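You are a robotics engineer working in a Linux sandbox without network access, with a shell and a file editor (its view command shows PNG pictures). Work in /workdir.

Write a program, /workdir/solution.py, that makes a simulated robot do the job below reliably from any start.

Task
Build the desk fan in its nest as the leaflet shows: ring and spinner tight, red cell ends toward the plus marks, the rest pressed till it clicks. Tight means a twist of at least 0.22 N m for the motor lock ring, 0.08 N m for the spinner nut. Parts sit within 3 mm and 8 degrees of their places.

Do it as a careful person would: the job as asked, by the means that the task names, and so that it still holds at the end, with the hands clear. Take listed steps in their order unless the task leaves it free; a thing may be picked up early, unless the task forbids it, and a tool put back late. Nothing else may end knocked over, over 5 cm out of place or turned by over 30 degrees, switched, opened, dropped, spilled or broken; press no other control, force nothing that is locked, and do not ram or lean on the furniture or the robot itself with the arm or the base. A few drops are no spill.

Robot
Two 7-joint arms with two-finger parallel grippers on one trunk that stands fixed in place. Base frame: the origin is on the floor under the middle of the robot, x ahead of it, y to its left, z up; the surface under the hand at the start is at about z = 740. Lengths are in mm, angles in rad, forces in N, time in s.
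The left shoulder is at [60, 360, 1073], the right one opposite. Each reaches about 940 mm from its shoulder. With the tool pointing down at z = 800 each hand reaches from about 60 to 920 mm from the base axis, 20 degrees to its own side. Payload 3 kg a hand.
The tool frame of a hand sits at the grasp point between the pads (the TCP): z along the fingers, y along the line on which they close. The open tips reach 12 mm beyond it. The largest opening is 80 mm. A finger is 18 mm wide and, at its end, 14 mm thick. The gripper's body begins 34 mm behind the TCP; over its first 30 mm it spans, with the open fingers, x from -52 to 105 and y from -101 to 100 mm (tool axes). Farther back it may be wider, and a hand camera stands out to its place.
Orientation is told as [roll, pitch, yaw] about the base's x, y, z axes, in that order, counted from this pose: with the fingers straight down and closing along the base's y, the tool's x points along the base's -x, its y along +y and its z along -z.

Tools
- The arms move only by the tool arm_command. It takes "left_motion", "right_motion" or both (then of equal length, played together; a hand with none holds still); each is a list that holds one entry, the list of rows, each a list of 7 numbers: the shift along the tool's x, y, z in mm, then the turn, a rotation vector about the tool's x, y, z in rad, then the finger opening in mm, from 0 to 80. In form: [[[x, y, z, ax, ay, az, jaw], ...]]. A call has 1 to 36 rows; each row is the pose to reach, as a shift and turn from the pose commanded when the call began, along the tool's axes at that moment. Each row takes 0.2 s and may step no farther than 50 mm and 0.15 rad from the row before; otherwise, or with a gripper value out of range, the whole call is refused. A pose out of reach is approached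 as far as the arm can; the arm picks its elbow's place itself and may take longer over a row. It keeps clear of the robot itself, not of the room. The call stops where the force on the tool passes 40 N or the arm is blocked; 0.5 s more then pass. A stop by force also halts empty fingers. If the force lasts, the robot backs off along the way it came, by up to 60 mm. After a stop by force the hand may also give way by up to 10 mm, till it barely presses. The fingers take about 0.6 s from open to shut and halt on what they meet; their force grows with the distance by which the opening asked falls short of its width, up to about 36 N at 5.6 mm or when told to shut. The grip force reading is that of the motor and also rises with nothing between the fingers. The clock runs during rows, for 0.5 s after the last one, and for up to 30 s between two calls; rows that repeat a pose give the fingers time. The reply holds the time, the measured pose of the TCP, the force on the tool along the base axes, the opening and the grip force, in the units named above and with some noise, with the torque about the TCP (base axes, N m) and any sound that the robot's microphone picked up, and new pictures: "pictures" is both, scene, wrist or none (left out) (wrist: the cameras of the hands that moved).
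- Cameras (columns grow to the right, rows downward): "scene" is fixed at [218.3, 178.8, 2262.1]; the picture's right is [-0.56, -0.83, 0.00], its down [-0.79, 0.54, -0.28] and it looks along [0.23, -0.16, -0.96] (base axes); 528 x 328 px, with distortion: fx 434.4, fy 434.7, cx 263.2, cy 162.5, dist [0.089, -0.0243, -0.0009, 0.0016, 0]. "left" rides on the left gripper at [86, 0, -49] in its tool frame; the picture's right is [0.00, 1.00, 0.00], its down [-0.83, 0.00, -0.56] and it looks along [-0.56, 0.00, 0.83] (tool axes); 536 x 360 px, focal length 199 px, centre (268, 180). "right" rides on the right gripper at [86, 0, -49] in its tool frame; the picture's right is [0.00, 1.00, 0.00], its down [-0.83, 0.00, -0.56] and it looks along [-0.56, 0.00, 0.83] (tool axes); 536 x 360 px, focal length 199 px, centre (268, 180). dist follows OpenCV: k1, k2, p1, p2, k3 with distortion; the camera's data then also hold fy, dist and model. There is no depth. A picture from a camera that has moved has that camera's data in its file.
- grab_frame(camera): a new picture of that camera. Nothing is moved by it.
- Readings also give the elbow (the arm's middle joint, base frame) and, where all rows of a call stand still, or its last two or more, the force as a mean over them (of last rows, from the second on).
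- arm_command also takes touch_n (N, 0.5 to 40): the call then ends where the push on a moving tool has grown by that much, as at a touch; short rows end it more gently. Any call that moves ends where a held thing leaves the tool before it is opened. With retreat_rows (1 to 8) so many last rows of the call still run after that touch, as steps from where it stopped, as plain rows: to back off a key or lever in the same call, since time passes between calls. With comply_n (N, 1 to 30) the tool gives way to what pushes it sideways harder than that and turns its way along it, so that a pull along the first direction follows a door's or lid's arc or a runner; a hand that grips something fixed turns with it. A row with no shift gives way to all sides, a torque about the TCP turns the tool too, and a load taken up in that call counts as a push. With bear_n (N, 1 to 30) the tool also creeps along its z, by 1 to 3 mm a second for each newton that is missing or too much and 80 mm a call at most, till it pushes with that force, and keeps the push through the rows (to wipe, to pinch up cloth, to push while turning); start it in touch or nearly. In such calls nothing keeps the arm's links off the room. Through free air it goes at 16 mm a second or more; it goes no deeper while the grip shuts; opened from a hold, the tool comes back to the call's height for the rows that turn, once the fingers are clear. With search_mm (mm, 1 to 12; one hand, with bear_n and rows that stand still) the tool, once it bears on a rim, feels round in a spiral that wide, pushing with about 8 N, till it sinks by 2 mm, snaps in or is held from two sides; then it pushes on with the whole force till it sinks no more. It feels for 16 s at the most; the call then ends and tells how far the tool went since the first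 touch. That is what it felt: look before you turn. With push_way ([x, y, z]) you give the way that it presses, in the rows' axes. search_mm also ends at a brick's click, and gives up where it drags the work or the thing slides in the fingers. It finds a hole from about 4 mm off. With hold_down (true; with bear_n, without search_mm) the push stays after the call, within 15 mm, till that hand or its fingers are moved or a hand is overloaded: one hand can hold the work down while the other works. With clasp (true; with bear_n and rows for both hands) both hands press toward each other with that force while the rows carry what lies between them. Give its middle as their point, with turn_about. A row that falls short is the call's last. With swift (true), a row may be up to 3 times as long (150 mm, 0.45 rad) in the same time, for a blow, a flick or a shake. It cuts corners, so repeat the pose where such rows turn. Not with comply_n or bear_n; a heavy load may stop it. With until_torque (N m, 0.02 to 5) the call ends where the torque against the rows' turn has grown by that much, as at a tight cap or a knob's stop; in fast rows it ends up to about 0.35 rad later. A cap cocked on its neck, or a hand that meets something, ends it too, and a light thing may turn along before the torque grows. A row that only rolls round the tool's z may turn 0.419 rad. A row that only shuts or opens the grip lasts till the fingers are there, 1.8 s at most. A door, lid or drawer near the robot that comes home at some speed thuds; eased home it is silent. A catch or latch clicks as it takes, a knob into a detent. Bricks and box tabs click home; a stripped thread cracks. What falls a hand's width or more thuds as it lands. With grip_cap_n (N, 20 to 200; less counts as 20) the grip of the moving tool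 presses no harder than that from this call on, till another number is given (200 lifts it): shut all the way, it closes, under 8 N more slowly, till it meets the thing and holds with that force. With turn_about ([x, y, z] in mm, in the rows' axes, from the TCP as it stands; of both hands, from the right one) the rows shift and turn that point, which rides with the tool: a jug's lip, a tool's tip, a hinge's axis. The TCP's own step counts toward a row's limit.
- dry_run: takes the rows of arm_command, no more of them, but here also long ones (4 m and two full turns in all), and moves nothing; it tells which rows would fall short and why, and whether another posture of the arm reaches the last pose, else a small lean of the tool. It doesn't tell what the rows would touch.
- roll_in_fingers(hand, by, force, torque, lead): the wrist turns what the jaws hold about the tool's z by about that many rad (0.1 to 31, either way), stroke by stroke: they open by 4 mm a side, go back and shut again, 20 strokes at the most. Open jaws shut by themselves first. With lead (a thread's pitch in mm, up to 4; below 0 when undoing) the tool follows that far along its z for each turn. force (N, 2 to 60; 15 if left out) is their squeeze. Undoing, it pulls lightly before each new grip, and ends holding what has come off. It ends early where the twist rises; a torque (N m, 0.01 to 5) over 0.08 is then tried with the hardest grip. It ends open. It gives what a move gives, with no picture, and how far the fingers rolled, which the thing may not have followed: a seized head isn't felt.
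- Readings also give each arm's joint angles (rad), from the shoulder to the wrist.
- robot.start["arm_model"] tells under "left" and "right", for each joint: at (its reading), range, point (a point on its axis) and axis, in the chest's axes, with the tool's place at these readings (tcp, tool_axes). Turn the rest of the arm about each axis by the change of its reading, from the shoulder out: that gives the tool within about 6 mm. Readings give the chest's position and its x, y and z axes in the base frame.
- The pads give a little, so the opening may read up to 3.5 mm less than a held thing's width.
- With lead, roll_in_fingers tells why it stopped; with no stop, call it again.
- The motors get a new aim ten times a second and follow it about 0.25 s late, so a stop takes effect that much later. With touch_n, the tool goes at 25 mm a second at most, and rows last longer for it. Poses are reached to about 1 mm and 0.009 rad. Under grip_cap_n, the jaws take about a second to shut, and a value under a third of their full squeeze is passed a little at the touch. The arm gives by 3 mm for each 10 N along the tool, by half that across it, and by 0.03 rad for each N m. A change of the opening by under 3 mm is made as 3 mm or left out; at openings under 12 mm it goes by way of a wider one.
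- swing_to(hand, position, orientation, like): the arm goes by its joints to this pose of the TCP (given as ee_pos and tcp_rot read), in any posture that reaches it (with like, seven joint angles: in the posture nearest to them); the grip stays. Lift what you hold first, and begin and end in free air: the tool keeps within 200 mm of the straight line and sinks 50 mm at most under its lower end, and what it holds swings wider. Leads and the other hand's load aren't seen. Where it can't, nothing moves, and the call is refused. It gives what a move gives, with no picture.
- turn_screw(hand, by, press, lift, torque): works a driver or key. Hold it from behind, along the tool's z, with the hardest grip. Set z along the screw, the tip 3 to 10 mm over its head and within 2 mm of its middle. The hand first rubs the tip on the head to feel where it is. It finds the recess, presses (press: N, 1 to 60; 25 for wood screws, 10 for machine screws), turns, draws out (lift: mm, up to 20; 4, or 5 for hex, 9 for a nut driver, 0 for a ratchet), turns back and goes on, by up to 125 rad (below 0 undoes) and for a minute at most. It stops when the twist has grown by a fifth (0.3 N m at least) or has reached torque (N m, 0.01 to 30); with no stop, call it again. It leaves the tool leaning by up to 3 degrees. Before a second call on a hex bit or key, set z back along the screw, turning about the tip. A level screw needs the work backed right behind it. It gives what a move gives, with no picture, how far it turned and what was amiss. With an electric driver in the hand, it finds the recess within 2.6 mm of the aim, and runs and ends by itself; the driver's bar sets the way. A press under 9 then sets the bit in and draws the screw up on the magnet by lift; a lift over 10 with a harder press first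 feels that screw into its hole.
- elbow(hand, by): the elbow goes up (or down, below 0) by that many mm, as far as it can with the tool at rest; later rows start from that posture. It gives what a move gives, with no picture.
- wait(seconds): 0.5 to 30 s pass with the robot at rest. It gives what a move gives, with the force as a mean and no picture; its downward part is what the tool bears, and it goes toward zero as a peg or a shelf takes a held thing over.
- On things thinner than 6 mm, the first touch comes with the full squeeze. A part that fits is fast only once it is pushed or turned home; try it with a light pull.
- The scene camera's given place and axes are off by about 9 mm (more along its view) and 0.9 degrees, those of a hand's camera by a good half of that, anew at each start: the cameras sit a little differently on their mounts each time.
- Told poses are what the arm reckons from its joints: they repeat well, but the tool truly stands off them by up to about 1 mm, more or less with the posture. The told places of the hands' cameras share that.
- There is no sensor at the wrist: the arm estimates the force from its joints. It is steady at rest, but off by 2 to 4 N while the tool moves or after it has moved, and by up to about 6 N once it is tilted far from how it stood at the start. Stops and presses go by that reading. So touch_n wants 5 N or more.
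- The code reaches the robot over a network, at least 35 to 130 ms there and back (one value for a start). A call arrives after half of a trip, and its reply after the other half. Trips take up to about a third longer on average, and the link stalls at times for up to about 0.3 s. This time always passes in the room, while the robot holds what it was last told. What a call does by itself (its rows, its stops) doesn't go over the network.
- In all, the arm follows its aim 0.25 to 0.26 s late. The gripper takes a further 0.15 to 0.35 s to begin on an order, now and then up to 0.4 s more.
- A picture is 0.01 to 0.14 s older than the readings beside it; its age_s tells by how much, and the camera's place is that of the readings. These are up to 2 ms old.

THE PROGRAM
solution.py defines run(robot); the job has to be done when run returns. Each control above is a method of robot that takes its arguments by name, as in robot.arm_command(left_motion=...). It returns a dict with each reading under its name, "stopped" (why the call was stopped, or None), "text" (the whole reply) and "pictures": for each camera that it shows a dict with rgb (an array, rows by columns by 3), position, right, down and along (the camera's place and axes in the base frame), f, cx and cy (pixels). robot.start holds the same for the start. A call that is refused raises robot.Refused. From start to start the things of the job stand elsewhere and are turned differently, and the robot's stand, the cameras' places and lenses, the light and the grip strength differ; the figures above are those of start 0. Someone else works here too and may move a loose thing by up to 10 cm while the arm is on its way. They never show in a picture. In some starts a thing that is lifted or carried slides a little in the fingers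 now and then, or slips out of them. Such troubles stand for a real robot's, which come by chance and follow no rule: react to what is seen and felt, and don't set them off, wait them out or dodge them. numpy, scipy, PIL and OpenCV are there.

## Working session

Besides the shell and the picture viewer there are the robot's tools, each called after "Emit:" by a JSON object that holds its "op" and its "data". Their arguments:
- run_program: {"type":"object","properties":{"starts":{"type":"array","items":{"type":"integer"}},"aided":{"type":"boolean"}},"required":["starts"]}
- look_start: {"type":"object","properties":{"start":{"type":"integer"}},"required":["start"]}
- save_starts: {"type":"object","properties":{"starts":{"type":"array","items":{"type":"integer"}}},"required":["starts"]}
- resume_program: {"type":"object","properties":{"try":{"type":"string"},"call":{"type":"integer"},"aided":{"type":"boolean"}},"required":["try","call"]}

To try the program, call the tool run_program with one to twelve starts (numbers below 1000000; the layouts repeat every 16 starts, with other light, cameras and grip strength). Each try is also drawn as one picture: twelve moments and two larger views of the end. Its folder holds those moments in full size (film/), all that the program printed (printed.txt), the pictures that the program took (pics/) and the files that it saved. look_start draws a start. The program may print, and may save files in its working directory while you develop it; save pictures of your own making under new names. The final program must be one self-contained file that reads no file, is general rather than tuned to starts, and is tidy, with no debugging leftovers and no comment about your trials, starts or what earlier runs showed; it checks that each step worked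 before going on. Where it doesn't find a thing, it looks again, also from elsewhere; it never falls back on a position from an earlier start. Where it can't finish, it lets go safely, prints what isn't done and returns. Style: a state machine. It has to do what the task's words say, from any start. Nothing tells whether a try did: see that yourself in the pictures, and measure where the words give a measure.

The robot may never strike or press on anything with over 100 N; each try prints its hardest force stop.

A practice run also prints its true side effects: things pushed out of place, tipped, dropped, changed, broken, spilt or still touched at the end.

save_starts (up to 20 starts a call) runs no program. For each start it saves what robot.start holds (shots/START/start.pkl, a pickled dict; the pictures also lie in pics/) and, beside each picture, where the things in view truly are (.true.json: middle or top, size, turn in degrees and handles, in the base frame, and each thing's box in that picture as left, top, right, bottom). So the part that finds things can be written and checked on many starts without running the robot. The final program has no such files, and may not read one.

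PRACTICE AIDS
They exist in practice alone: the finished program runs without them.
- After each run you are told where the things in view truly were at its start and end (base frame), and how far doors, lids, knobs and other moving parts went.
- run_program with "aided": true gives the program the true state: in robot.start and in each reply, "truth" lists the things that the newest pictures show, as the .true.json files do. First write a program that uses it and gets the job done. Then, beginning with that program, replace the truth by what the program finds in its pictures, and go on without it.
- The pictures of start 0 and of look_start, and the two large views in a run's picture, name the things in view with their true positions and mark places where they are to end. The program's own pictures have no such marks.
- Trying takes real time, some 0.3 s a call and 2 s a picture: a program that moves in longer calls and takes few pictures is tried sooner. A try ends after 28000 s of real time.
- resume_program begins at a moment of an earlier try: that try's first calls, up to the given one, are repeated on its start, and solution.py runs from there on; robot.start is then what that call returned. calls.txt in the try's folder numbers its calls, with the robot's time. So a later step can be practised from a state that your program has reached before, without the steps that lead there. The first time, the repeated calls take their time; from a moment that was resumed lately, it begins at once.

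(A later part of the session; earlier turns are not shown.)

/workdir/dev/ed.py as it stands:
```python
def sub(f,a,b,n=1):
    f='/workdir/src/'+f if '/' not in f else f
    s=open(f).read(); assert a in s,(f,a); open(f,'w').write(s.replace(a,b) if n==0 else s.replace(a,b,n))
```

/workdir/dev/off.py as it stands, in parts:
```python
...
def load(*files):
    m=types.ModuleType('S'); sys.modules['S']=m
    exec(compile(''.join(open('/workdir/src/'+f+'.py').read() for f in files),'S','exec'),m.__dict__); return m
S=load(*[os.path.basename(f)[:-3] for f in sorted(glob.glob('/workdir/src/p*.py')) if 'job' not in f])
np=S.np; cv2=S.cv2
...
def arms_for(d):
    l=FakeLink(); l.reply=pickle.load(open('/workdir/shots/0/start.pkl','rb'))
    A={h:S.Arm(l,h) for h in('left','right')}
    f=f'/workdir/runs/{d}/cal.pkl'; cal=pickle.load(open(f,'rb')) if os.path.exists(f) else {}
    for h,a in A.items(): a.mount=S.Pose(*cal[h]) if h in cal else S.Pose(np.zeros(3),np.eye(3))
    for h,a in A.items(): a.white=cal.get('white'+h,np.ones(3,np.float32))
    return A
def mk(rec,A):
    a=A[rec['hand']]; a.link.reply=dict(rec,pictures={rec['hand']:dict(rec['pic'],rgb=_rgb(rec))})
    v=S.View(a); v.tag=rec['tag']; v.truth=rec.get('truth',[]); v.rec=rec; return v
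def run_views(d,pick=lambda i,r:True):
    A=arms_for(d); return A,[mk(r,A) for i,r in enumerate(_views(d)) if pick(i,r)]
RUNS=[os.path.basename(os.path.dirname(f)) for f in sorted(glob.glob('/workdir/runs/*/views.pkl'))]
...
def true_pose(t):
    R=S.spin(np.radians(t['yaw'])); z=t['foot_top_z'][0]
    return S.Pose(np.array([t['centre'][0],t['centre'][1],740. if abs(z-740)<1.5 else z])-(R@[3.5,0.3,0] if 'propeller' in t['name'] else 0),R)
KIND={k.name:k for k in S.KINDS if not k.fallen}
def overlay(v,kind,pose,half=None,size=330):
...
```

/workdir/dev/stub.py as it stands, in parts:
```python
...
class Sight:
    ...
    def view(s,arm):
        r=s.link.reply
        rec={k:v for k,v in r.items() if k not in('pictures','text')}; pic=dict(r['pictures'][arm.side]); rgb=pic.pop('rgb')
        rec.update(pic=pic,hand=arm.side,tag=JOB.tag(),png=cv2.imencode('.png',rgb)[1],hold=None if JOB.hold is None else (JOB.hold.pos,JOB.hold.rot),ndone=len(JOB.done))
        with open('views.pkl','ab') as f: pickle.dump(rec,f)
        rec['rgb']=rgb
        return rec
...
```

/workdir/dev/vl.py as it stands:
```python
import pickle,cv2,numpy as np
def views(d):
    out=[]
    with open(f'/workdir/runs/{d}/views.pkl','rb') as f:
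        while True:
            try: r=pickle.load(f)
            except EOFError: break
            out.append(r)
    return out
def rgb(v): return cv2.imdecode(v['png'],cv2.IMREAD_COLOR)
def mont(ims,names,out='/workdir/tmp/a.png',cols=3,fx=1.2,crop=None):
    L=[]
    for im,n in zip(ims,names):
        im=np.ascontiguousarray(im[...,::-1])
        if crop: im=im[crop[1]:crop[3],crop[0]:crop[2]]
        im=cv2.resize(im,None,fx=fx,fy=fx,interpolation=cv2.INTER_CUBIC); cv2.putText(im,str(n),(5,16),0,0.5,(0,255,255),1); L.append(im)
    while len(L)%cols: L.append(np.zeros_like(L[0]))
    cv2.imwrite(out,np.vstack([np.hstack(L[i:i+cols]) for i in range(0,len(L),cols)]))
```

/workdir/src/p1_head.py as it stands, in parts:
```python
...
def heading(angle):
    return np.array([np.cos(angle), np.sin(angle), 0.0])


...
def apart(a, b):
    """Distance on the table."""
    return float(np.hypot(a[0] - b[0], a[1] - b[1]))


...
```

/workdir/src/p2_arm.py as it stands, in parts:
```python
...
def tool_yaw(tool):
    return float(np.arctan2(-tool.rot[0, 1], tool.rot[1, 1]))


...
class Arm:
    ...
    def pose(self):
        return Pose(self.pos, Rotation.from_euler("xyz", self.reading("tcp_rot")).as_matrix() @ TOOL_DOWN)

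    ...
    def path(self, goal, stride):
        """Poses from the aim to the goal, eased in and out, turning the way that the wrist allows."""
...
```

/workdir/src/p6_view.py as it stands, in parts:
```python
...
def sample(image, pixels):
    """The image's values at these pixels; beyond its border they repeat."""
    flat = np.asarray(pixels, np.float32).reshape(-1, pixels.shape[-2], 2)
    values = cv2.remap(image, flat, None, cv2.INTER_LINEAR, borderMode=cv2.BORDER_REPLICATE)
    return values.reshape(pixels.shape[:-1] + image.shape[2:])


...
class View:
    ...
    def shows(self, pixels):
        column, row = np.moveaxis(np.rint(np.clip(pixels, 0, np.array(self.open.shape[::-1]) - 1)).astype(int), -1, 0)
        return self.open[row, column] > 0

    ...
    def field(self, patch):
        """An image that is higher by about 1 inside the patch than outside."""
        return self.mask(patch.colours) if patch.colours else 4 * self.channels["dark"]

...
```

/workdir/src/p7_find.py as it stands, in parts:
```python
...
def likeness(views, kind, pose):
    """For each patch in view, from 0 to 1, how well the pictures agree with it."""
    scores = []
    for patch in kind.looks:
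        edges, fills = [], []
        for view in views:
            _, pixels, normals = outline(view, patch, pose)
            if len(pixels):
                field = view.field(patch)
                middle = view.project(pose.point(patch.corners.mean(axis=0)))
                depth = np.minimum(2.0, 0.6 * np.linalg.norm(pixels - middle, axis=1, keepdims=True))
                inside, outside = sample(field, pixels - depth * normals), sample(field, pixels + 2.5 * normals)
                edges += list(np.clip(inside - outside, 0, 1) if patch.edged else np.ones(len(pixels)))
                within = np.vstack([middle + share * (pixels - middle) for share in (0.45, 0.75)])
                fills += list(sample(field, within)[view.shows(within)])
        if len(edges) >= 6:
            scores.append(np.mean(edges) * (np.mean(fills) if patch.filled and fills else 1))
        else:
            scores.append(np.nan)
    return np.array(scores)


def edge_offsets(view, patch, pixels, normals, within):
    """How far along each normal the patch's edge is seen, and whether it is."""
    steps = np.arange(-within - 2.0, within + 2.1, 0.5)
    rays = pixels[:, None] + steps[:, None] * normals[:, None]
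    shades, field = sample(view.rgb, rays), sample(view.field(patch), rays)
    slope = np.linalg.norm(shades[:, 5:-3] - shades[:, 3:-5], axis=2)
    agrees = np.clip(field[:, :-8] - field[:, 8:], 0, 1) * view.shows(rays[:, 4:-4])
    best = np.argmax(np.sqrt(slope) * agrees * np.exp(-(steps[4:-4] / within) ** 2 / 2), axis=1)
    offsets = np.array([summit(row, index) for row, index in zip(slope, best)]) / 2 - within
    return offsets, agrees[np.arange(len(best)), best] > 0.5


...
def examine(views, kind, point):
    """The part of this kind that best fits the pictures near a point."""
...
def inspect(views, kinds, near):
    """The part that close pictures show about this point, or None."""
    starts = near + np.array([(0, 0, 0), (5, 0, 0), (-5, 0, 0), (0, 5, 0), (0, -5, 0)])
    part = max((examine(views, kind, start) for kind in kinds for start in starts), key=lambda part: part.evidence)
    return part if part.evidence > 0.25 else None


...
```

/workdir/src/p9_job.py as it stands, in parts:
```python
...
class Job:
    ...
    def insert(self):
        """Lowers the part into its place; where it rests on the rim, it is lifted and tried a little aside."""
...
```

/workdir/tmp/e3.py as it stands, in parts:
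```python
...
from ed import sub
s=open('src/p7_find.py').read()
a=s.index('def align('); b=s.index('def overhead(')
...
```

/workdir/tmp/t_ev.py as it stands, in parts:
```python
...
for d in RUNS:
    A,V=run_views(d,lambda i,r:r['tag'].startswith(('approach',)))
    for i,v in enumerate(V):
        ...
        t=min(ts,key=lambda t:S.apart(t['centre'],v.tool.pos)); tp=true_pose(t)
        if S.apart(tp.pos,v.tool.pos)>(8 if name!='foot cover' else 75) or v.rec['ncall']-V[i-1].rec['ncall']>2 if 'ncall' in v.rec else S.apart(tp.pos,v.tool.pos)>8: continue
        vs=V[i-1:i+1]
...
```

View /workdir/tmp/a.png

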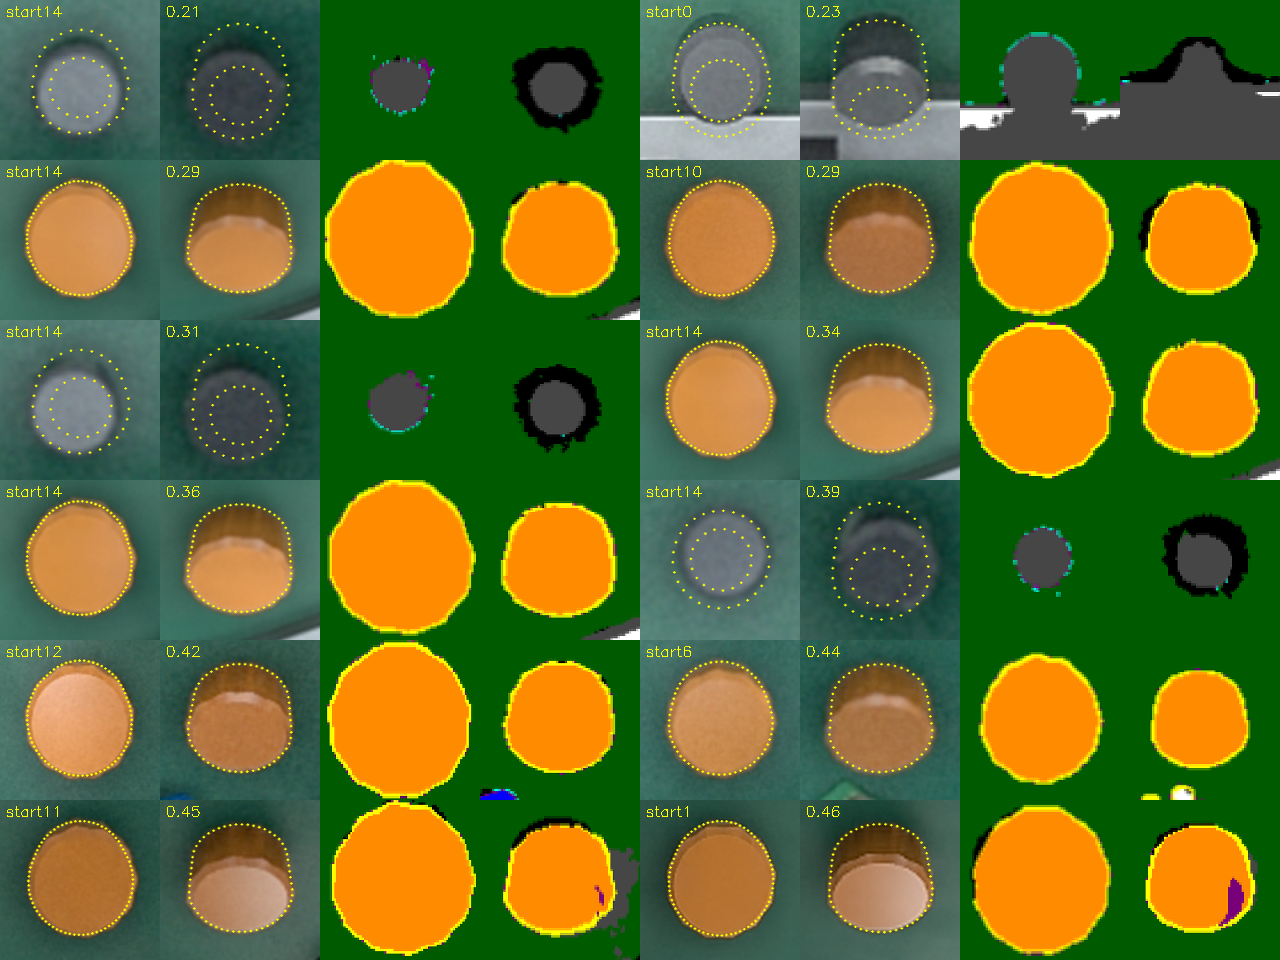

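```bash
cd /workdir && cat > tmp/mkclose.py <<'E'
"""cache close-look pairs"""
import sys; sys.path.insert(0,'dev')
from off import *
from vl import views as _views
R=[]
for d in RUNS:
    recs=[r for r in _views(d) if r['tag'].startswith('approach')]
    for i,r in enumerate(recs):
        name=r['tag'].split(':')[1].replace('_',' ')
        ts=[t for t in r.get('truth',[]) if t['name']==name and t['tilt']<3 and t['foot_top_z'][0]<742]
        if not ts or i==0 or recs[i-1]['tag']!=r['tag']: continue
        pos=r[r['hand']+'_ee_pos']
        t=min(ts,key=lambda t:S.apart(t['centre'],pos)); tp=true_pose(t)
        if S.apart(tp.pos,pos)>(8 if name!='foot cover' else 75): continue
        if 'ncall' in r and r['ncall']-recs[i-1]['ncall']>2: continue
        if S.apart(recs[i-1][r['hand']+'_ee_pos'],pos)>130 or recs[i-1]['hand']!=r['hand']: continue
        R.append((d,name,t,recs[i-1],r))
pickle.dump(R,open('tmp/close.pkl','wb')); print(len(R))
E
python3 tmp/mkclose.py
cat >> dev/off.py <<'E'

_ARMS={}
def close_pairs(name=None):
    for d,n,t,r0,r1 in pickle.load(open('/workdir/tmp/close.pkl','rb')):
        if name and n!=name: continue
        A=_ARMS.setdefault(d,None) or arms_for(d); _ARMS[d]=A
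        yield d,n,true_pose(t),[mk(r0,A),mk(r1,A)]
E
cat > tmp/t_cap.py <<'E'
import sys; sys.path.insert(0,'dev')
from off import *
ims=[];names=[]
k=S.CAP
for d,n,tp,vs in list(close_pairs('retaining cap'))[::2]:
    p=S.examine(vs,k,tp.pos)
    ims+=[overlay(w,k,p.pose,size=160) for w in vs]; names+=[d[4:],f'{p.evidence:.2f}']
mont(ims,names,cols=10,fx=1)
E
python3 tmp/t_cap.py
```

```text
279
```

View /workdir/tmp/a.png

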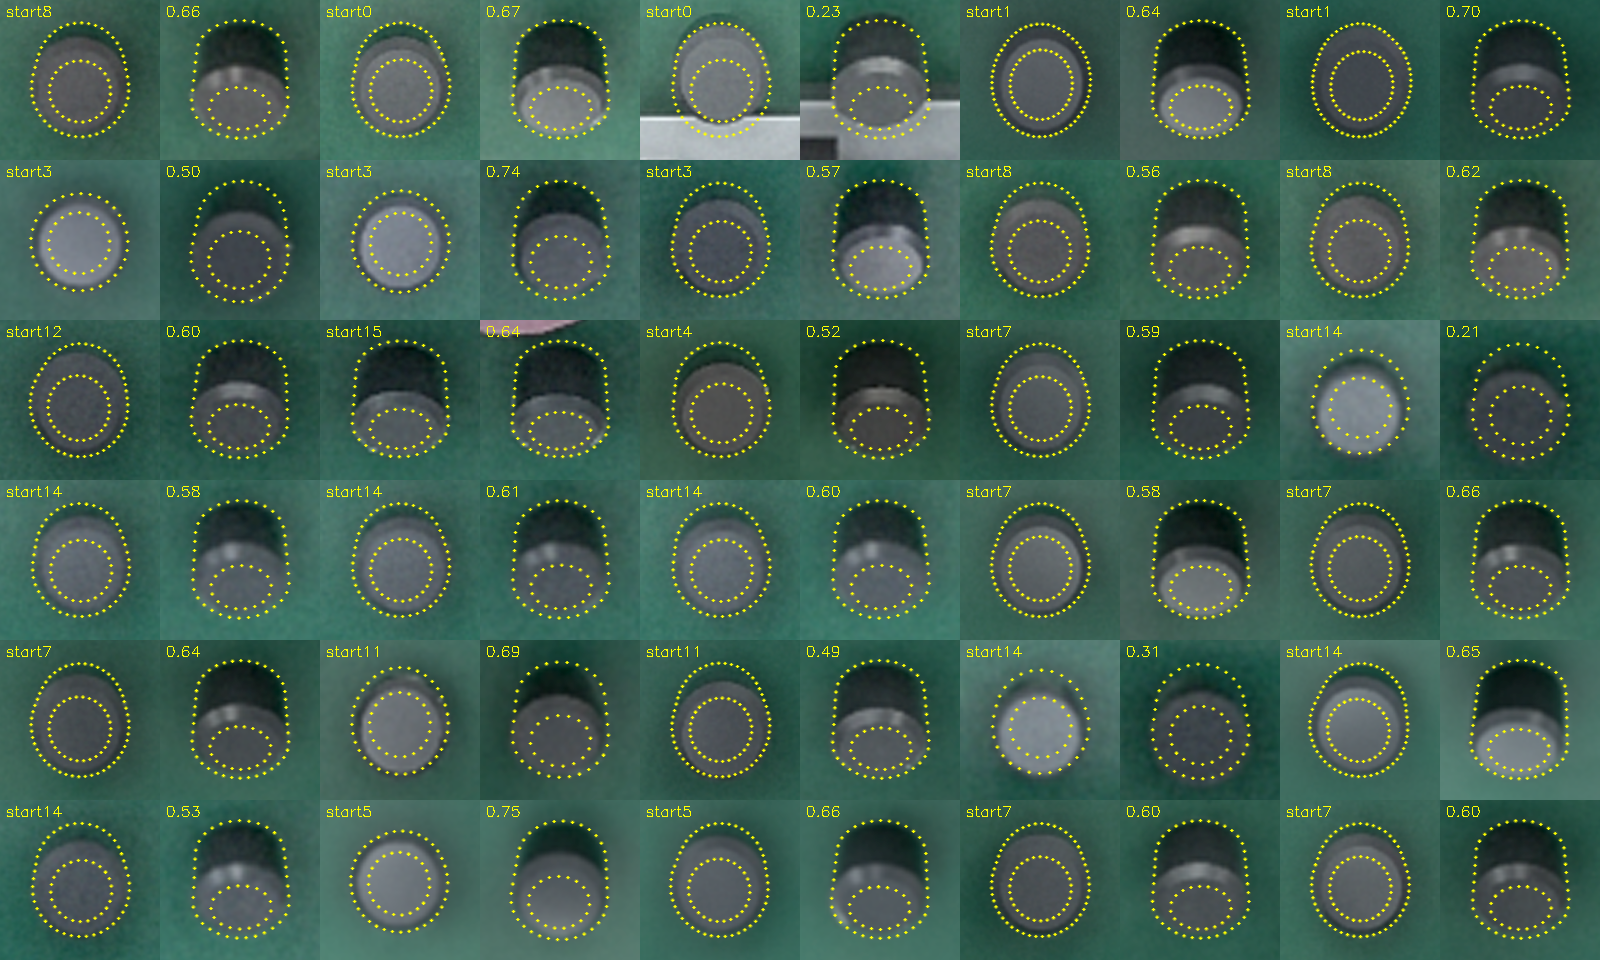

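```bash
cd /workdir && cat dev/ed.py && python3 - <<'E'
import sys; sys.path.insert(0,'dev')
from ed import sub
sub('src/p7_find.py','''                depth = np.minimum(2.0, 0.6 * np.linalg.norm(pixels - middle, axis=1, keepdims=True))
                inside, outside = sample(field, pixels - depth * normals), sample(field, pixels + 2.5 * normals)
''','''                size = np.linalg.norm(pixels - middle, axis=1, keepdims=True)
                inside = sample(field, pixels - np.minimum(0.6 * size, 2.0) * normals)
                outside = sample(field, pixels + np.clip(0.13 * size, 2.5, 4.0) * normals)
''')
E
cat > tmp/t_ev.py <<'E'
import sys; sys.path.insert(0,'dev')
from off import *
only=sys.argv[1] if len(sys.argv)>1 else None
R=[]
for d,name,tp,vs in close_pairs(only):
    k=KIND[name]
    p=S.inspect(vs,[k],tp.pos+[2,-1,0]) or S.examine(vs,k,tp.pos)
    e=p.pose.pos-tp.pos; ax=S.heading(S.tool_yaw(vs[1].tool))
    R.append((name,p.evidence,d,S.likeness(vs,k,p.pose),[overlay(w,k,p.pose,size=160) for w in vs],e,e@ax,vs[0].arm.side))
ims=[];names=[]
for n in KIND:
    r=sorted([x for x in R if x[0]==n],key=lambda x:x[1])
    if r: print(f'{n:16}',len(r),np.round([x[1] for x in r[:6]],2),'med',round(r[len(r)//2][1],2),'maxerr',np.round(max(np.hypot(*x[5][:2]) for x in r),1),'along mean/sd',np.round([np.mean([x[6] for x in r]),np.std([x[6] for x in r])],2), np.round(sorted([x[6] for x in r])[:3]+sorted([x[6] for x in r])[-3:],1))
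for x in sorted(R,key=lambda x:x[1])[:10]+sorted(R,key=lambda x:-abs(x[6]))[:10]:
    ims+=x[4]; names+=[x[2][4:],f'{x[1]:.2f} {x[6]:.1f}']
mont(ims,names,cols=10,fx=1)
E
python3 tmp/t_ev.py "retaining cap"; python3 tmp/t_ev.py "spinner nut"
python3 - <<'E'
import sys; sys.path.insert(0,'dev')
from ed import sub
sub('src/p7_find.py','''    agrees = np.clip(field[:, :-8] - field[:, 8:], 0, 1) * view.shows(rays[:, 4:-4])
''','''    inside, outside = field[:, :-8], field[:, 8:]
    agrees = np.clip(inside - (0.4 if patch.colours and within < 5 else 1) * outside, 0, 1) * view.shows(rays[:, 4:-4])
''')
E
python3 tmp/t_ev.py "retaining cap"
```

```text
def sub(f,a,b,n=1):
    f='/workdir/src/'+f if '/' not in f else f
    s=open(f).read(); assert a in s,(f,a); open(f,'w').write(s.replace(a,b) if n==0 else s.replace(a,b,n))
retaining cap    59 [0.21 0.23 0.31 0.39 0.51 0.51] med 0.61 maxerr 2.1 along mean/sd [-0.2   0.61] [-2.  -1.3 -1.2  0.7  0.8  1. ]
spinner nut      24 [0.63 0.66 0.67 0.67 0.67 0.68] med 0.73 maxerr 2.0 along mean/sd [-0.37  0.88] [-1.8 -1.6 -1.4  0.8  1.4  1.5]
retaining cap    59 [0.26 0.26 0.31 0.37 0.52 0.52] med 0.6 maxerr 2.2 along mean/sd [-0.17  0.59] [-1.9 -1.3 -1.2  0.7  0.8  1. ]
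```

View /workdir/tmp/a.png

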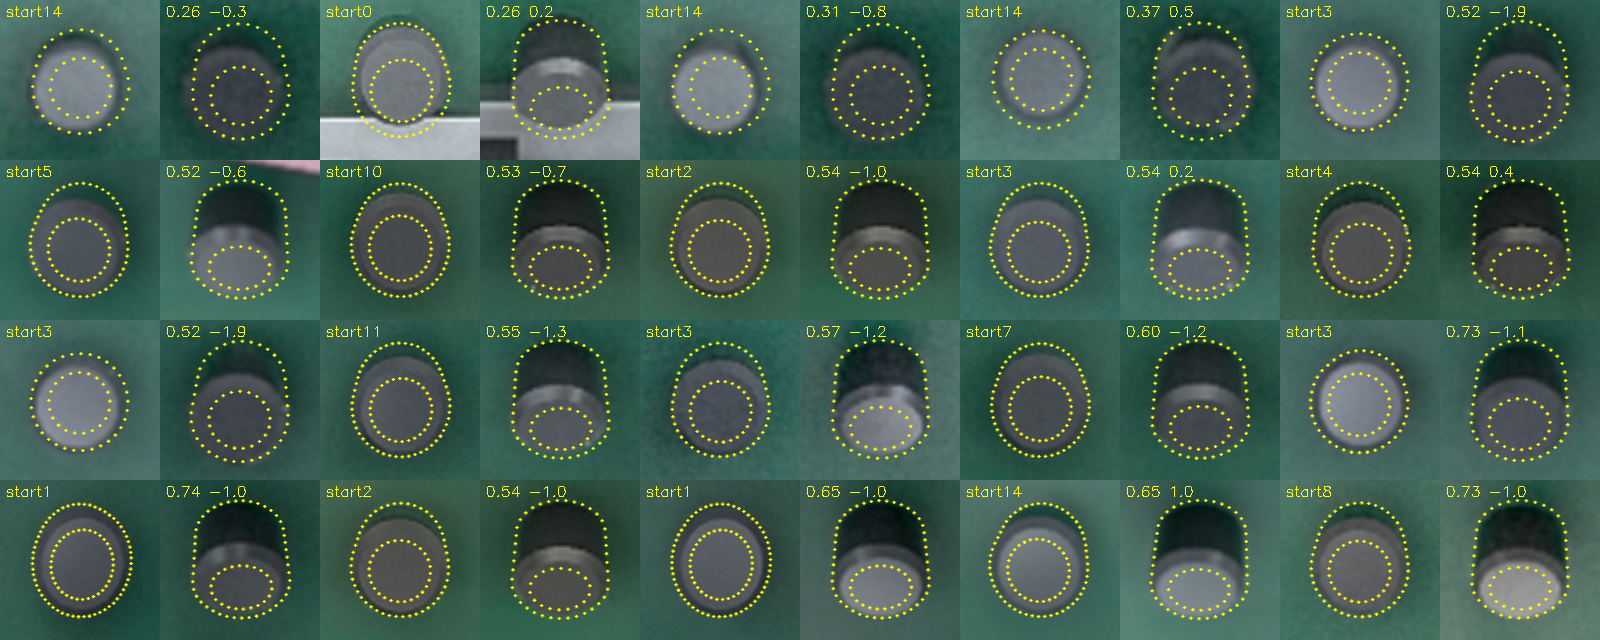

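```bash
cd /workdir && python3 - <<'E'
import sys; sys.path.insert(0,'dev')
from ed import sub
sub('src/p7_find.py','return part if part.evidence > 0.25 else None','return part if part.evidence > 0.1 else None')
E
grep -n "insert:spinner_nut\|screw:spinner" runs/015_start11/trace.txt | cut -c1-330; echo; grep -h "insert:spinner_nut" runs/015_start5/trace.txt runs/015_start7/trace.txt| cut -c1-260; cat tmp/t_plan.py | head -50
```

```text
160:146 insert:spinner_nut r t=360.5 n=1  p=[687.0, 29.4, 838.5] r=[0.004, 0.002, 1.305] F=[0.8, 0.2, -0.7] Tz=0.11 w=24.8 q3=0.269 H=23.3 
161:147 insert:spinner_nut r t=362.2 n=6 {'touch_n': 9} p=[686.7, 30.3, 825.9] r=[-0.003, -0.004, 1.306] F=[1.3, 0.9, -0.3] Tz=0.4 w=24.8 q3=0.264 H=10.7 
162:148 insert:spinner_nut r t=363.5 n=10 {'bear_n': 5} p=[685.1, 30.8, 821.4] r=[0.002, -0.003, 1.308] F=[0.0, 0.2, -0.8] Tz=0.05 w=24.8 q3=0.265 H=6.2 stopped in row 4 (right hand): the force on the tool passed its limit at 40 N (the readings are from after the stop); the commanded pose is now the measured one
163:149 screw:spinner_nut r t=402.7 n=0 {'by': 9.42477796076938, 'force': 20, 'torque': 0.12, 'lead': 1} p=[684.6, 30.7, 818.4] r=[0.009, 0.011, 1.3] F=[1.2, -0.1, 0.2] Tz=0.21 w=39.2 q3=0.265 fingers rolled: 9.425 | strokes: 5
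164:150 screw:spinner_nut r t=403.5 n=1  p=[686.1, 30.6, 818.3] r=[-0.002, 0.001, 1.3] F=[0.5, 1.0, -1.2] Tz=0.17 w=39.2 q3=0.264 
165:151 screw:spinner_nut r t=443.6 n=0 {'by': 9.42477796076938, 'force': 20, 'torque': 0.12, 'lead': 1} p=[684.5, 31.0, 815.9] r=[-0.007, 0.005, 1.297] F=[-0.7, 1.5, -0.2] Tz=0.08 w=39.2 q3=0.262 fingers rolled: 9.425 | strokes: 5
166:152 screw:spinner_nut r t=444.4 n=1  p=[686.5, 30.1, 816.3] r=[0.005, 0.002, 1.297] F=[-0.5, 0.1, -0.5] Tz=0.04 w=39.2 q3=0.267 
167:153 screw:spinner_nut r t=484.2 n=0 {'by': 9.42477796076938, 'force': 20, 'torque': 0.12, 'lead': 1} p=[684.3, 30.8, 813.2] r=[0.004, 0.014, 1.297] F=[0.6, 1.5, -0.3] Tz=0.13 w=39.2 q3=0.264 fingers rolled: 9.425 | strokes: 5
168:154 screw:spinner_nut r t=485.0 n=1  p=[686.5, 30.3, 813.3] r=[0.002, 0.002, 1.305] F=[-0.7, 0.5, -2.1] Tz=0.02 w=39.2 q3=0.269 
169:155 screw:spinner_nut r t=531.2 n=0 {'by': 9.42477796076938, 'force': 20, 'torque': 0.12, 'lead': 1} p=[684.7, 31.1, 811.4] r=[0.002, -0.002, 1.405] F=[-0.4, 0.9, -1.8] Tz=0.06 w=39.2 q3=0.286 fingers rolled: 9.093 | strokes: 6 | stopped: the twist at the wrist rose to the torque asked for
170:156 screw:spinner_nut r t=532.0 n=1  p=[686.6, 30.0, 811.5] r=[0.002, -0.002, 1.304] F=[-1.0, 0.4, -0.2] Tz=0.2 w=39.2 q3=0.269 
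171:157 screw:spinner_nut r t=544.0 n=0 {'by': 9.42477796076938, 'force': 20, 'torque': 0.12, 'lead': 1} p=[684.7, 29.7, 811.6] r=[0.002, 0.0, 1.274] F=[0.7, 0.8, -1.5] Tz=0.13 w=39.2 q3=0.262 fingers rolled: 0.035 | strokes: 2 | stopped: the twist at the wrist rose to the torque asked for
172:158 screw:spinner_nut r t=545.5 n=5  p=[684.6, 30.2, 842.0] r=[0.002, 0.0, 1.274] F=[0.5, 1.6, -3.1] Tz=-0.05 w=39.2 q3=0.272 

178 insert:spinner_nut l t=427.0 n=1  p=[735.9, 80.1, 838.0] r=[0.004, -0.002, -1.311] F=[-0.4, 0.9, -0.8] Tz=-0.07 w=24.6 q3=0.199 H=23.1 
179 insert:spinner_nut l t=428.8 n=6 {'touch_n': 9} p=[736.5, 79.4, 825.6] r=[-0.004, 0.002, -1.311] F=[0.6, -0.1, 2.7] Tz=0.06 w=24.6 q3=0.197 H=10.7 
180 insert:spinner_nut l t=431.3 n=10 {'bear_n': 5} p=[735.5, 79.6, 820.6] r=[-0.002, 0.002, -1.311] F=[-0.5, 0.9, 5.1] Tz=0.1 w=24.8 q3=0.195 H=5.7 
175 insert:spinner_nut l t=425.0 n=1  p=[684.3, 179.1, 839.0] r=[0.0, 0.003, -1.044] F=[-1.9, -0.4, -0.4] Tz=-0.01 w=25.1 q3=0.222 H=23.6 
176 insert:spinner_nut l t=426.9 n=6 {'touch_n': 9} p=[684.1, 179.5, 826.6] r=[0.0, 0.003, -1.045] F=[0.6, -1.3, 2.1] Tz=-0.03 w=25.1 q3=0.215 H=11.2 
177 insert:spinner_nut l t=429.5 n=10 {'bear_n': 5} p=[684.7, 179.5, 821.0] r=[-0.004, -0.004, -1.053] F=[-1.8, 0.5, 5.3] Tz=0.01 w=25.1 q3=0.218 H=5.6 
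import sys; sys.path.insert(0,'dev')
from off import *
A=arms_for('none'); arms=list(A.values())
def load(s,shift=(0,0)):
    fp,P,tops,gaps,table=pickle.load(open(f'tmp/lay_{s}.pkl','rb')); sh=np.array([*shift,0.]); n=(int(shift[0]/2.5),int(shift[1]/2.5))
    c=S.Clutter(); c.tops=tops; c.gaps=np.roll(gaps.astype(np.float32),n,(0,1))
    return S.Pose(fp+sh,np.eye(3)),[S.Part(KIND[n],S.Pose(p+sh,S.spin(y))) for n,p,y in P],c,np.roll(table,n,(0,1))
def sim(fan,parts,c,table):
    fans=dict.fromkeys(arms,fan); done=[]; out=[]; t0=time.time()
    for step in S.STEPS:
        for it in range(4):
            place=fan.point([*step.place,0]); plan=None
            ps=[p for p in parts if p.kind is step.kind][:sum(o.kind is step.kind for o in S.STEPS[len(done):])]
            for part in sorted(ps,key=lambda p:S.apart(p.pose.pos,place)):
                plan=S.best_plan(arms,part,step,fans,S.Terrain(c,fan,done,[p for p in parts if p is not part]),table)
                if plan: break
            if not plan: out.append(f'FAIL {step.kind.name} {np.round(part.pose.pos[:2])} hub {np.round(fan.pos[:2])}'); break
            if plan.final:
                pt=S.tool_pitch(plan.tool)
                if plan.cost>5 or (abs(pt)>0.01 and step.kind is not S.CAP): out.append(f'{step.kind.name[-6:]} c{plan.cost:.1f} p{pt:.2f}')
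                break
            out.append(f'relay {step.kind.name[-6:]} c{plan.cost:.1f} p{S.tool_pitch(plan.tool):.2f}'); part.pose=plan.goal
        else: out.append('LOOP')
        parts.remove(part); done.append(step)
    return out,time.time()-t0
if __name__=='__main__':
    for s in map(int,sys.argv[1:]):
        o,t=sim(*load(s)); print(s,f'{t:.0f}s',*o,sep=' | ',flush=True)
```

```bash
cd /workdir && cat tmp/t_stress.py; (time python3 tmp/t_ev.py) 2>&1 | tail -16
```

```text
import sys; sys.path.insert(0,'tmp')
from t_plan import *
n=bad=0
for s in map(int,sys.argv[1:]):
    fan,parts,c,table=load(s)
    for hx in (535,635,685,735):
        for hy in (-20,80,180):
            sh=(round((hx-fan.pos[0])/2.5)*2.5,round((hy-fan.pos[1])/2.5)*2.5)
            if max(min(S.apart(p.pose.pos+[*sh,0],a.shoulder) for a in arms) for p in parts if p.evidence>0.3 and p.kind is not S.HOLDER and abs(p.pose.pos[1]-fan.pos[1])<560 and p.pose.pos[0]-fan.pos[0]<220)>840: continue
            o,t=sim(*load(s,sh)); n+=1; f=[x for x in o if x.startswith(('FAIL','LOOP'))]; bad+=bool(f)
            if f or t>15: print(s,hx,hy,f'{t:.0f}s',*f,sep=' | ',flush=True)
print(bad,'of',n)
fan motor        25 [0.85 1.07 1.08 1.11 1.12 1.13] med 1.19 maxerr 2.5 along mean/sd [-1.04  0.9 ] [-2.5 -2.1 -2.1  0.6  0.6  0.7]
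motor lock ring  28 [1.04 1.04 1.07 1.09 1.13 1.17] med 1.26 maxerr 2.0 along mean/sd [-0.2  0.9] [-1.9 -1.8 -1.1  1.5  1.6  1.8]
fan propeller    24 [1.17 1.17 1.17 1.18 1.18 1.18] med 1.19 maxerr 2.4 along mean/sd [-0.51  0.88] [-2.1 -1.5 -1.4  0.7  0.9  1.7]
spinner nut      24 [0.63 0.66 0.67 0.67 0.67 0.69] med 0.73 maxerr 2.0 along mean/sd [-0.36  0.87] [-1.8 -1.4 -1.4  0.8  1.4  1.5]
front guard      22 [4.35 4.44 4.6  4.83 4.84 4.85] med 4.93 maxerr 1.5 along mean/sd [-0.22  0.65] [-1.2 -1.1 -1.   0.7  0.7  0.8]
retaining cap    59 [0.26 0.26 0.31 0.37 0.52 0.52] med 0.6 maxerr 2.2 along mean/sd [-0.17  0.59] [-1.9 -1.3 -1.2  0.7  0.8  1. ]
centre cap       17 [1.44 1.46 1.5  1.5  1.5  1.5 ] med 1.5 maxerr 1.7 along mean/sd [-0.11  0.78] [-1.4 -0.9 -0.8  0.7  1.2  1.7]
battery cell     28 [0.86 0.87 0.89 0.89 0.9  0.91] med 1.29 maxerr 2.5 along mean/sd [-0.53  0.94] [-2.4 -1.8 -1.8  1.   1.2  1.2]
speed board      20 [0.98 1.48 1.51 1.6  1.63 1.66] med 1.95 maxerr 2.6 along mean/sd [-0.45  0.76] [-1.5 -1.5 -1.3  0.3  1.   1.1]
foot cover       16 [1.44 1.49 1.5  1.5  1.5  1.5 ] med 1.5 maxerr 1.5 along mean/sd [-0.52  0.49] [-1.5 -1.  -1.   0.1  0.2  0.3]
speed knob       16 [0.46 0.59 0.62 0.69 0.7  0.71] med 0.73 maxerr 1.8 along mean/sd [-0.08  0.89] [-1.5 -1.4 -1.   1.   1.5  1.6]

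real	1m5.679s
user	1m4.142s
sys	0m0.241s
```

```bash
cd /workdir && ls runs/015_start11 | head -20; cat runs/015_start11/printed.txt | tail -5; grep -l "passed its limit" runs/*/trace.txt; grep -h "passed its limit" runs/01[2-5]*/trace.txt | cut -c1-200; (time python3 tmp/t_plan.py 0 1 2 3 4 5 6 7 > tmp/o1.txt & python3 tmp/t_plan.py 8 9 10 11 12 13 14 15 > tmp/o2.txt; wait) 2>&1 | tail -3; cat tmp/o1.txt tmp/o2.txt
```

```text
cal.pkl
calls.txt
film
film.png
pics
printed.txt
solution.py
trace.txt
views.pkl
The fan is built.
clock 1031.8 calls 436
runs/013_start10/trace.txt
runs/013_start4/trace.txt
runs/015_start11/trace.txt
149 approach:battery_cell r t=269.3 n=6 {'pictures': 'wrist'} p=[807.5, -384.6, 816.2] r=[0.002, 0.0, -1.045] F=[0.1, -0.2, -1.7] Tz=0.07 w=79.7 q3=-0.155 stopped in row 6 (right hand): the force on t
153 pick:speed_board r t=265.4 n=1  p=[778.7, -323.8, 801.1] r=[-0.021, -0.003, 0.651] F=[-3.5, 1.1, 0.5] Tz=-0.05 w=67.4 q3=0.096 stopped in row 1 (right hand): the force on the tool passed its limit
148 insert:spinner_nut r t=363.5 n=10 {'bear_n': 5} p=[685.1, 30.8, 821.4] r=[0.002, -0.003, 1.308] F=[0.0, 0.2, -0.8] Tz=0.05 w=24.8 q3=0.265 H=6.2 stopped in row 4 (right hand): the force on the too
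real	0m32.060s
user	0m31.124s
sys	0m0.204s
0 | 3s |  cover c3.0 p0.13
1 | 3s | k ring c6.7 p0.00 | relay y cell c2.9 p0.00 |  cover c2.9 p0.13 | d knob c1.4 p0.13
2 | 3s |  cover c3.0 p0.13
3 | 8s | peller c2.0 p-0.24 | relay ng cap c9.7 p0.45 | relay y cell c2.5 p0.00 |  board c7.8 p0.26 |  cover c2.9 p0.13
4 | 3s | relay y cell c2.7 p0.00 |  cover c2.8 p0.13
5 | 5s | relay k ring c4.8 p0.00 | peller c2.0 p-0.24 | relay er nut c1.0 p0.00 |  guard c1.1 p-0.13 |  cover c3.0 p0.13
6 | 3s | y cell c6.5 p0.00 |  cover c2.9 p0.13
7 | 4s | relay k ring c9.2 p-0.24 | relay er nut c0.6 p0.00 | relay y cell c9.2 p0.45 |  cover c2.9 p0.13
8 | 3s |  cover c2.9 p0.13
9 | 2s | y cell c1.8 p-0.13 |  cover c2.9 p0.13
10 | 3s | relay y cell c1.7 p0.00 |  cover c2.9 p0.13
11 | 3s | peller c2.6 p-0.24 | ng cap c6.5 p0.13 | relay y cell c1.8 p0.00 |  cover c2.9 p0.13
12 | 2s |  cover c2.9 p0.13
13 | 4s | relay k ring c6.0 p0.00 | peller c2.0 p-0.24 |  board c5.5 p-0.24 |  cover c3.1 p0.13
14 | 4s | peller c2.0 p-0.24 | relay ng cap c11.3 p0.45 |  cover c2.8 p0.13
15 | 3s |  board c2.6 p-0.24 |  cover c2.9 p0.13
```

```bash
cd /workdir && cat > tmp/t_thr.py <<'E'
import re,glob,numpy as np
for f in sorted(glob.glob('runs/01[2-9]*/trace.txt')):
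    L=open(f).read().split('\n'); out=[]
    for nm in ('motor_lock_ring','spinner_nut'):
        P=lambda l:np.array(eval(re.search(r' p=(\[.*?\])',l).group(1)))
        ins=[l for l in L if f'insert:{nm}' in l and 'touch_n' in l or f'insert:{nm}' in l and 'n=1 ' in l]
        scr=[l for l in L if f'screw:{nm}' in l and "'by'" in l]
        if ins and scr:
            d=np.mean([P(l) for l in scr],0)-P(ins[-1]); out.append(f"{nm[-4:]} {scr[0].split()[2]} {np.round(d[:2],1)} n_ins {len(ins)}")
    print(f[5:-10],*out,sep=' | ')
E
python3 tmp/t_thr.py; grep "^# fan\|^# cal" runs/015_start11/trace.txt
```

```text
012_start0 | ring l [0.1 0.3] n_ins 1 | _nut r [-0.8 -1.7] n_ins 2
012_start1 | ring r [-0.1 -1. ] n_ins 1 | _nut r [0.3 0.1] n_ins 2
012_start11 | ring r [-0.1 -0.2] n_ins 1 | _nut r [-0.5 -0. ] n_ins 2
012_start3 | ring r [ 0.5 -0.6] n_ins 1 | _nut r [-0.3 -0.8] n_ins 2
012_start5 | ring l [ 0.2 -0.5] n_ins 1
012_start8 | ring r [-0.4  0.3] n_ins 1 | _nut r [ 0.1 -0.2] n_ins 2
013_start10
013_start12
013_start13
013_start14
013_start15
013_start2
013_start4
013_start6
013_start7
013_start9
014_start14 | ring l [-0.5  0.8] n_ins 1 | _nut r [0.3 0. ] n_ins 2
014_start7 | ring l [ 0.4 -0.7] n_ins 1 | _nut l [ 0.1 -0.3] n_ins 2
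015_start11 | ring r [-0.8  1.2] n_ins 1 | _nut r [-2.1  0.4] n_ins 2
015_start14 | ring l [-0.2 -0.2] n_ins 1 | _nut r [0.9 0.2] n_ins 2
015_start5 | ring l [-1.5  0.5] n_ins 1 | _nut l [-1.7  0.5] n_ins 2
015_start7 | ring l [-0.4  0. ] n_ins 1 | _nut l [0.5 0. ] n_ins 2
# cal left [684.69  30.33 740.  ] -0.0035 [-0.5 -1.7  6.7]
# cal right [685.58  30.56 740.  ] -0.0012 [-0.3  0.3  2.5]
# fan right [685.37  30.58] 0.0003 goal [685.37  30.58]
# fan right [686.06  30.03] -0.0013 goal [686.06  30.03]
# fan right [685.92  30.6 ] 0.0024 goal [685.92  30.6 ]
# fan right [686.81  30.19] -0.0018 goal [686.81  30.19]
# fan left [685.34  30.11] -0.004 goal [685.34  30.11]
# fan left [685.08  29.91] -0.0039 goal [746.82  91.17]
# fan right [686.02  29.62] -0.0033 goal [747.32 -32.08]
# fan left [685.2  29.8] -0.0041 goal [623.95  91.55]
# fan left [685.26  30.18] -0.0038 goal [623.53 -31.09]
# fan left [685.39  29.84] -0.0045 goal [685.39  29.84]
# fan right [686.26  29.65] -0.0026 goal [563.36 -29.03]
# fan left [685.13  29.94] -0.0058 goal [562.73  89.65]
# fan right [686.03  30.17] -0.0035 goal [562.03  30.6 ]
# fan left [685.13  29.94] -0.0058 goal [561.14  30.66]
# fan left [685.13  29.94] -0.0058 goal [561.14  30.66]
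```

```bash
cd /workdir && cat > tmp/t_m.py <<'E'
import sys; sys.path.insert(0,'dev')
from off import *
A,V=run_views('015_start11',lambda i,r:r['tag'].startswith('measure'))
mont([v.rgb.astype(np.uint8) for v in V[:9]],[v.tag for v in V[:9]],cols=3,fx=1)
E
python3 tmp/t_m.py
```

```text
(no output)
```

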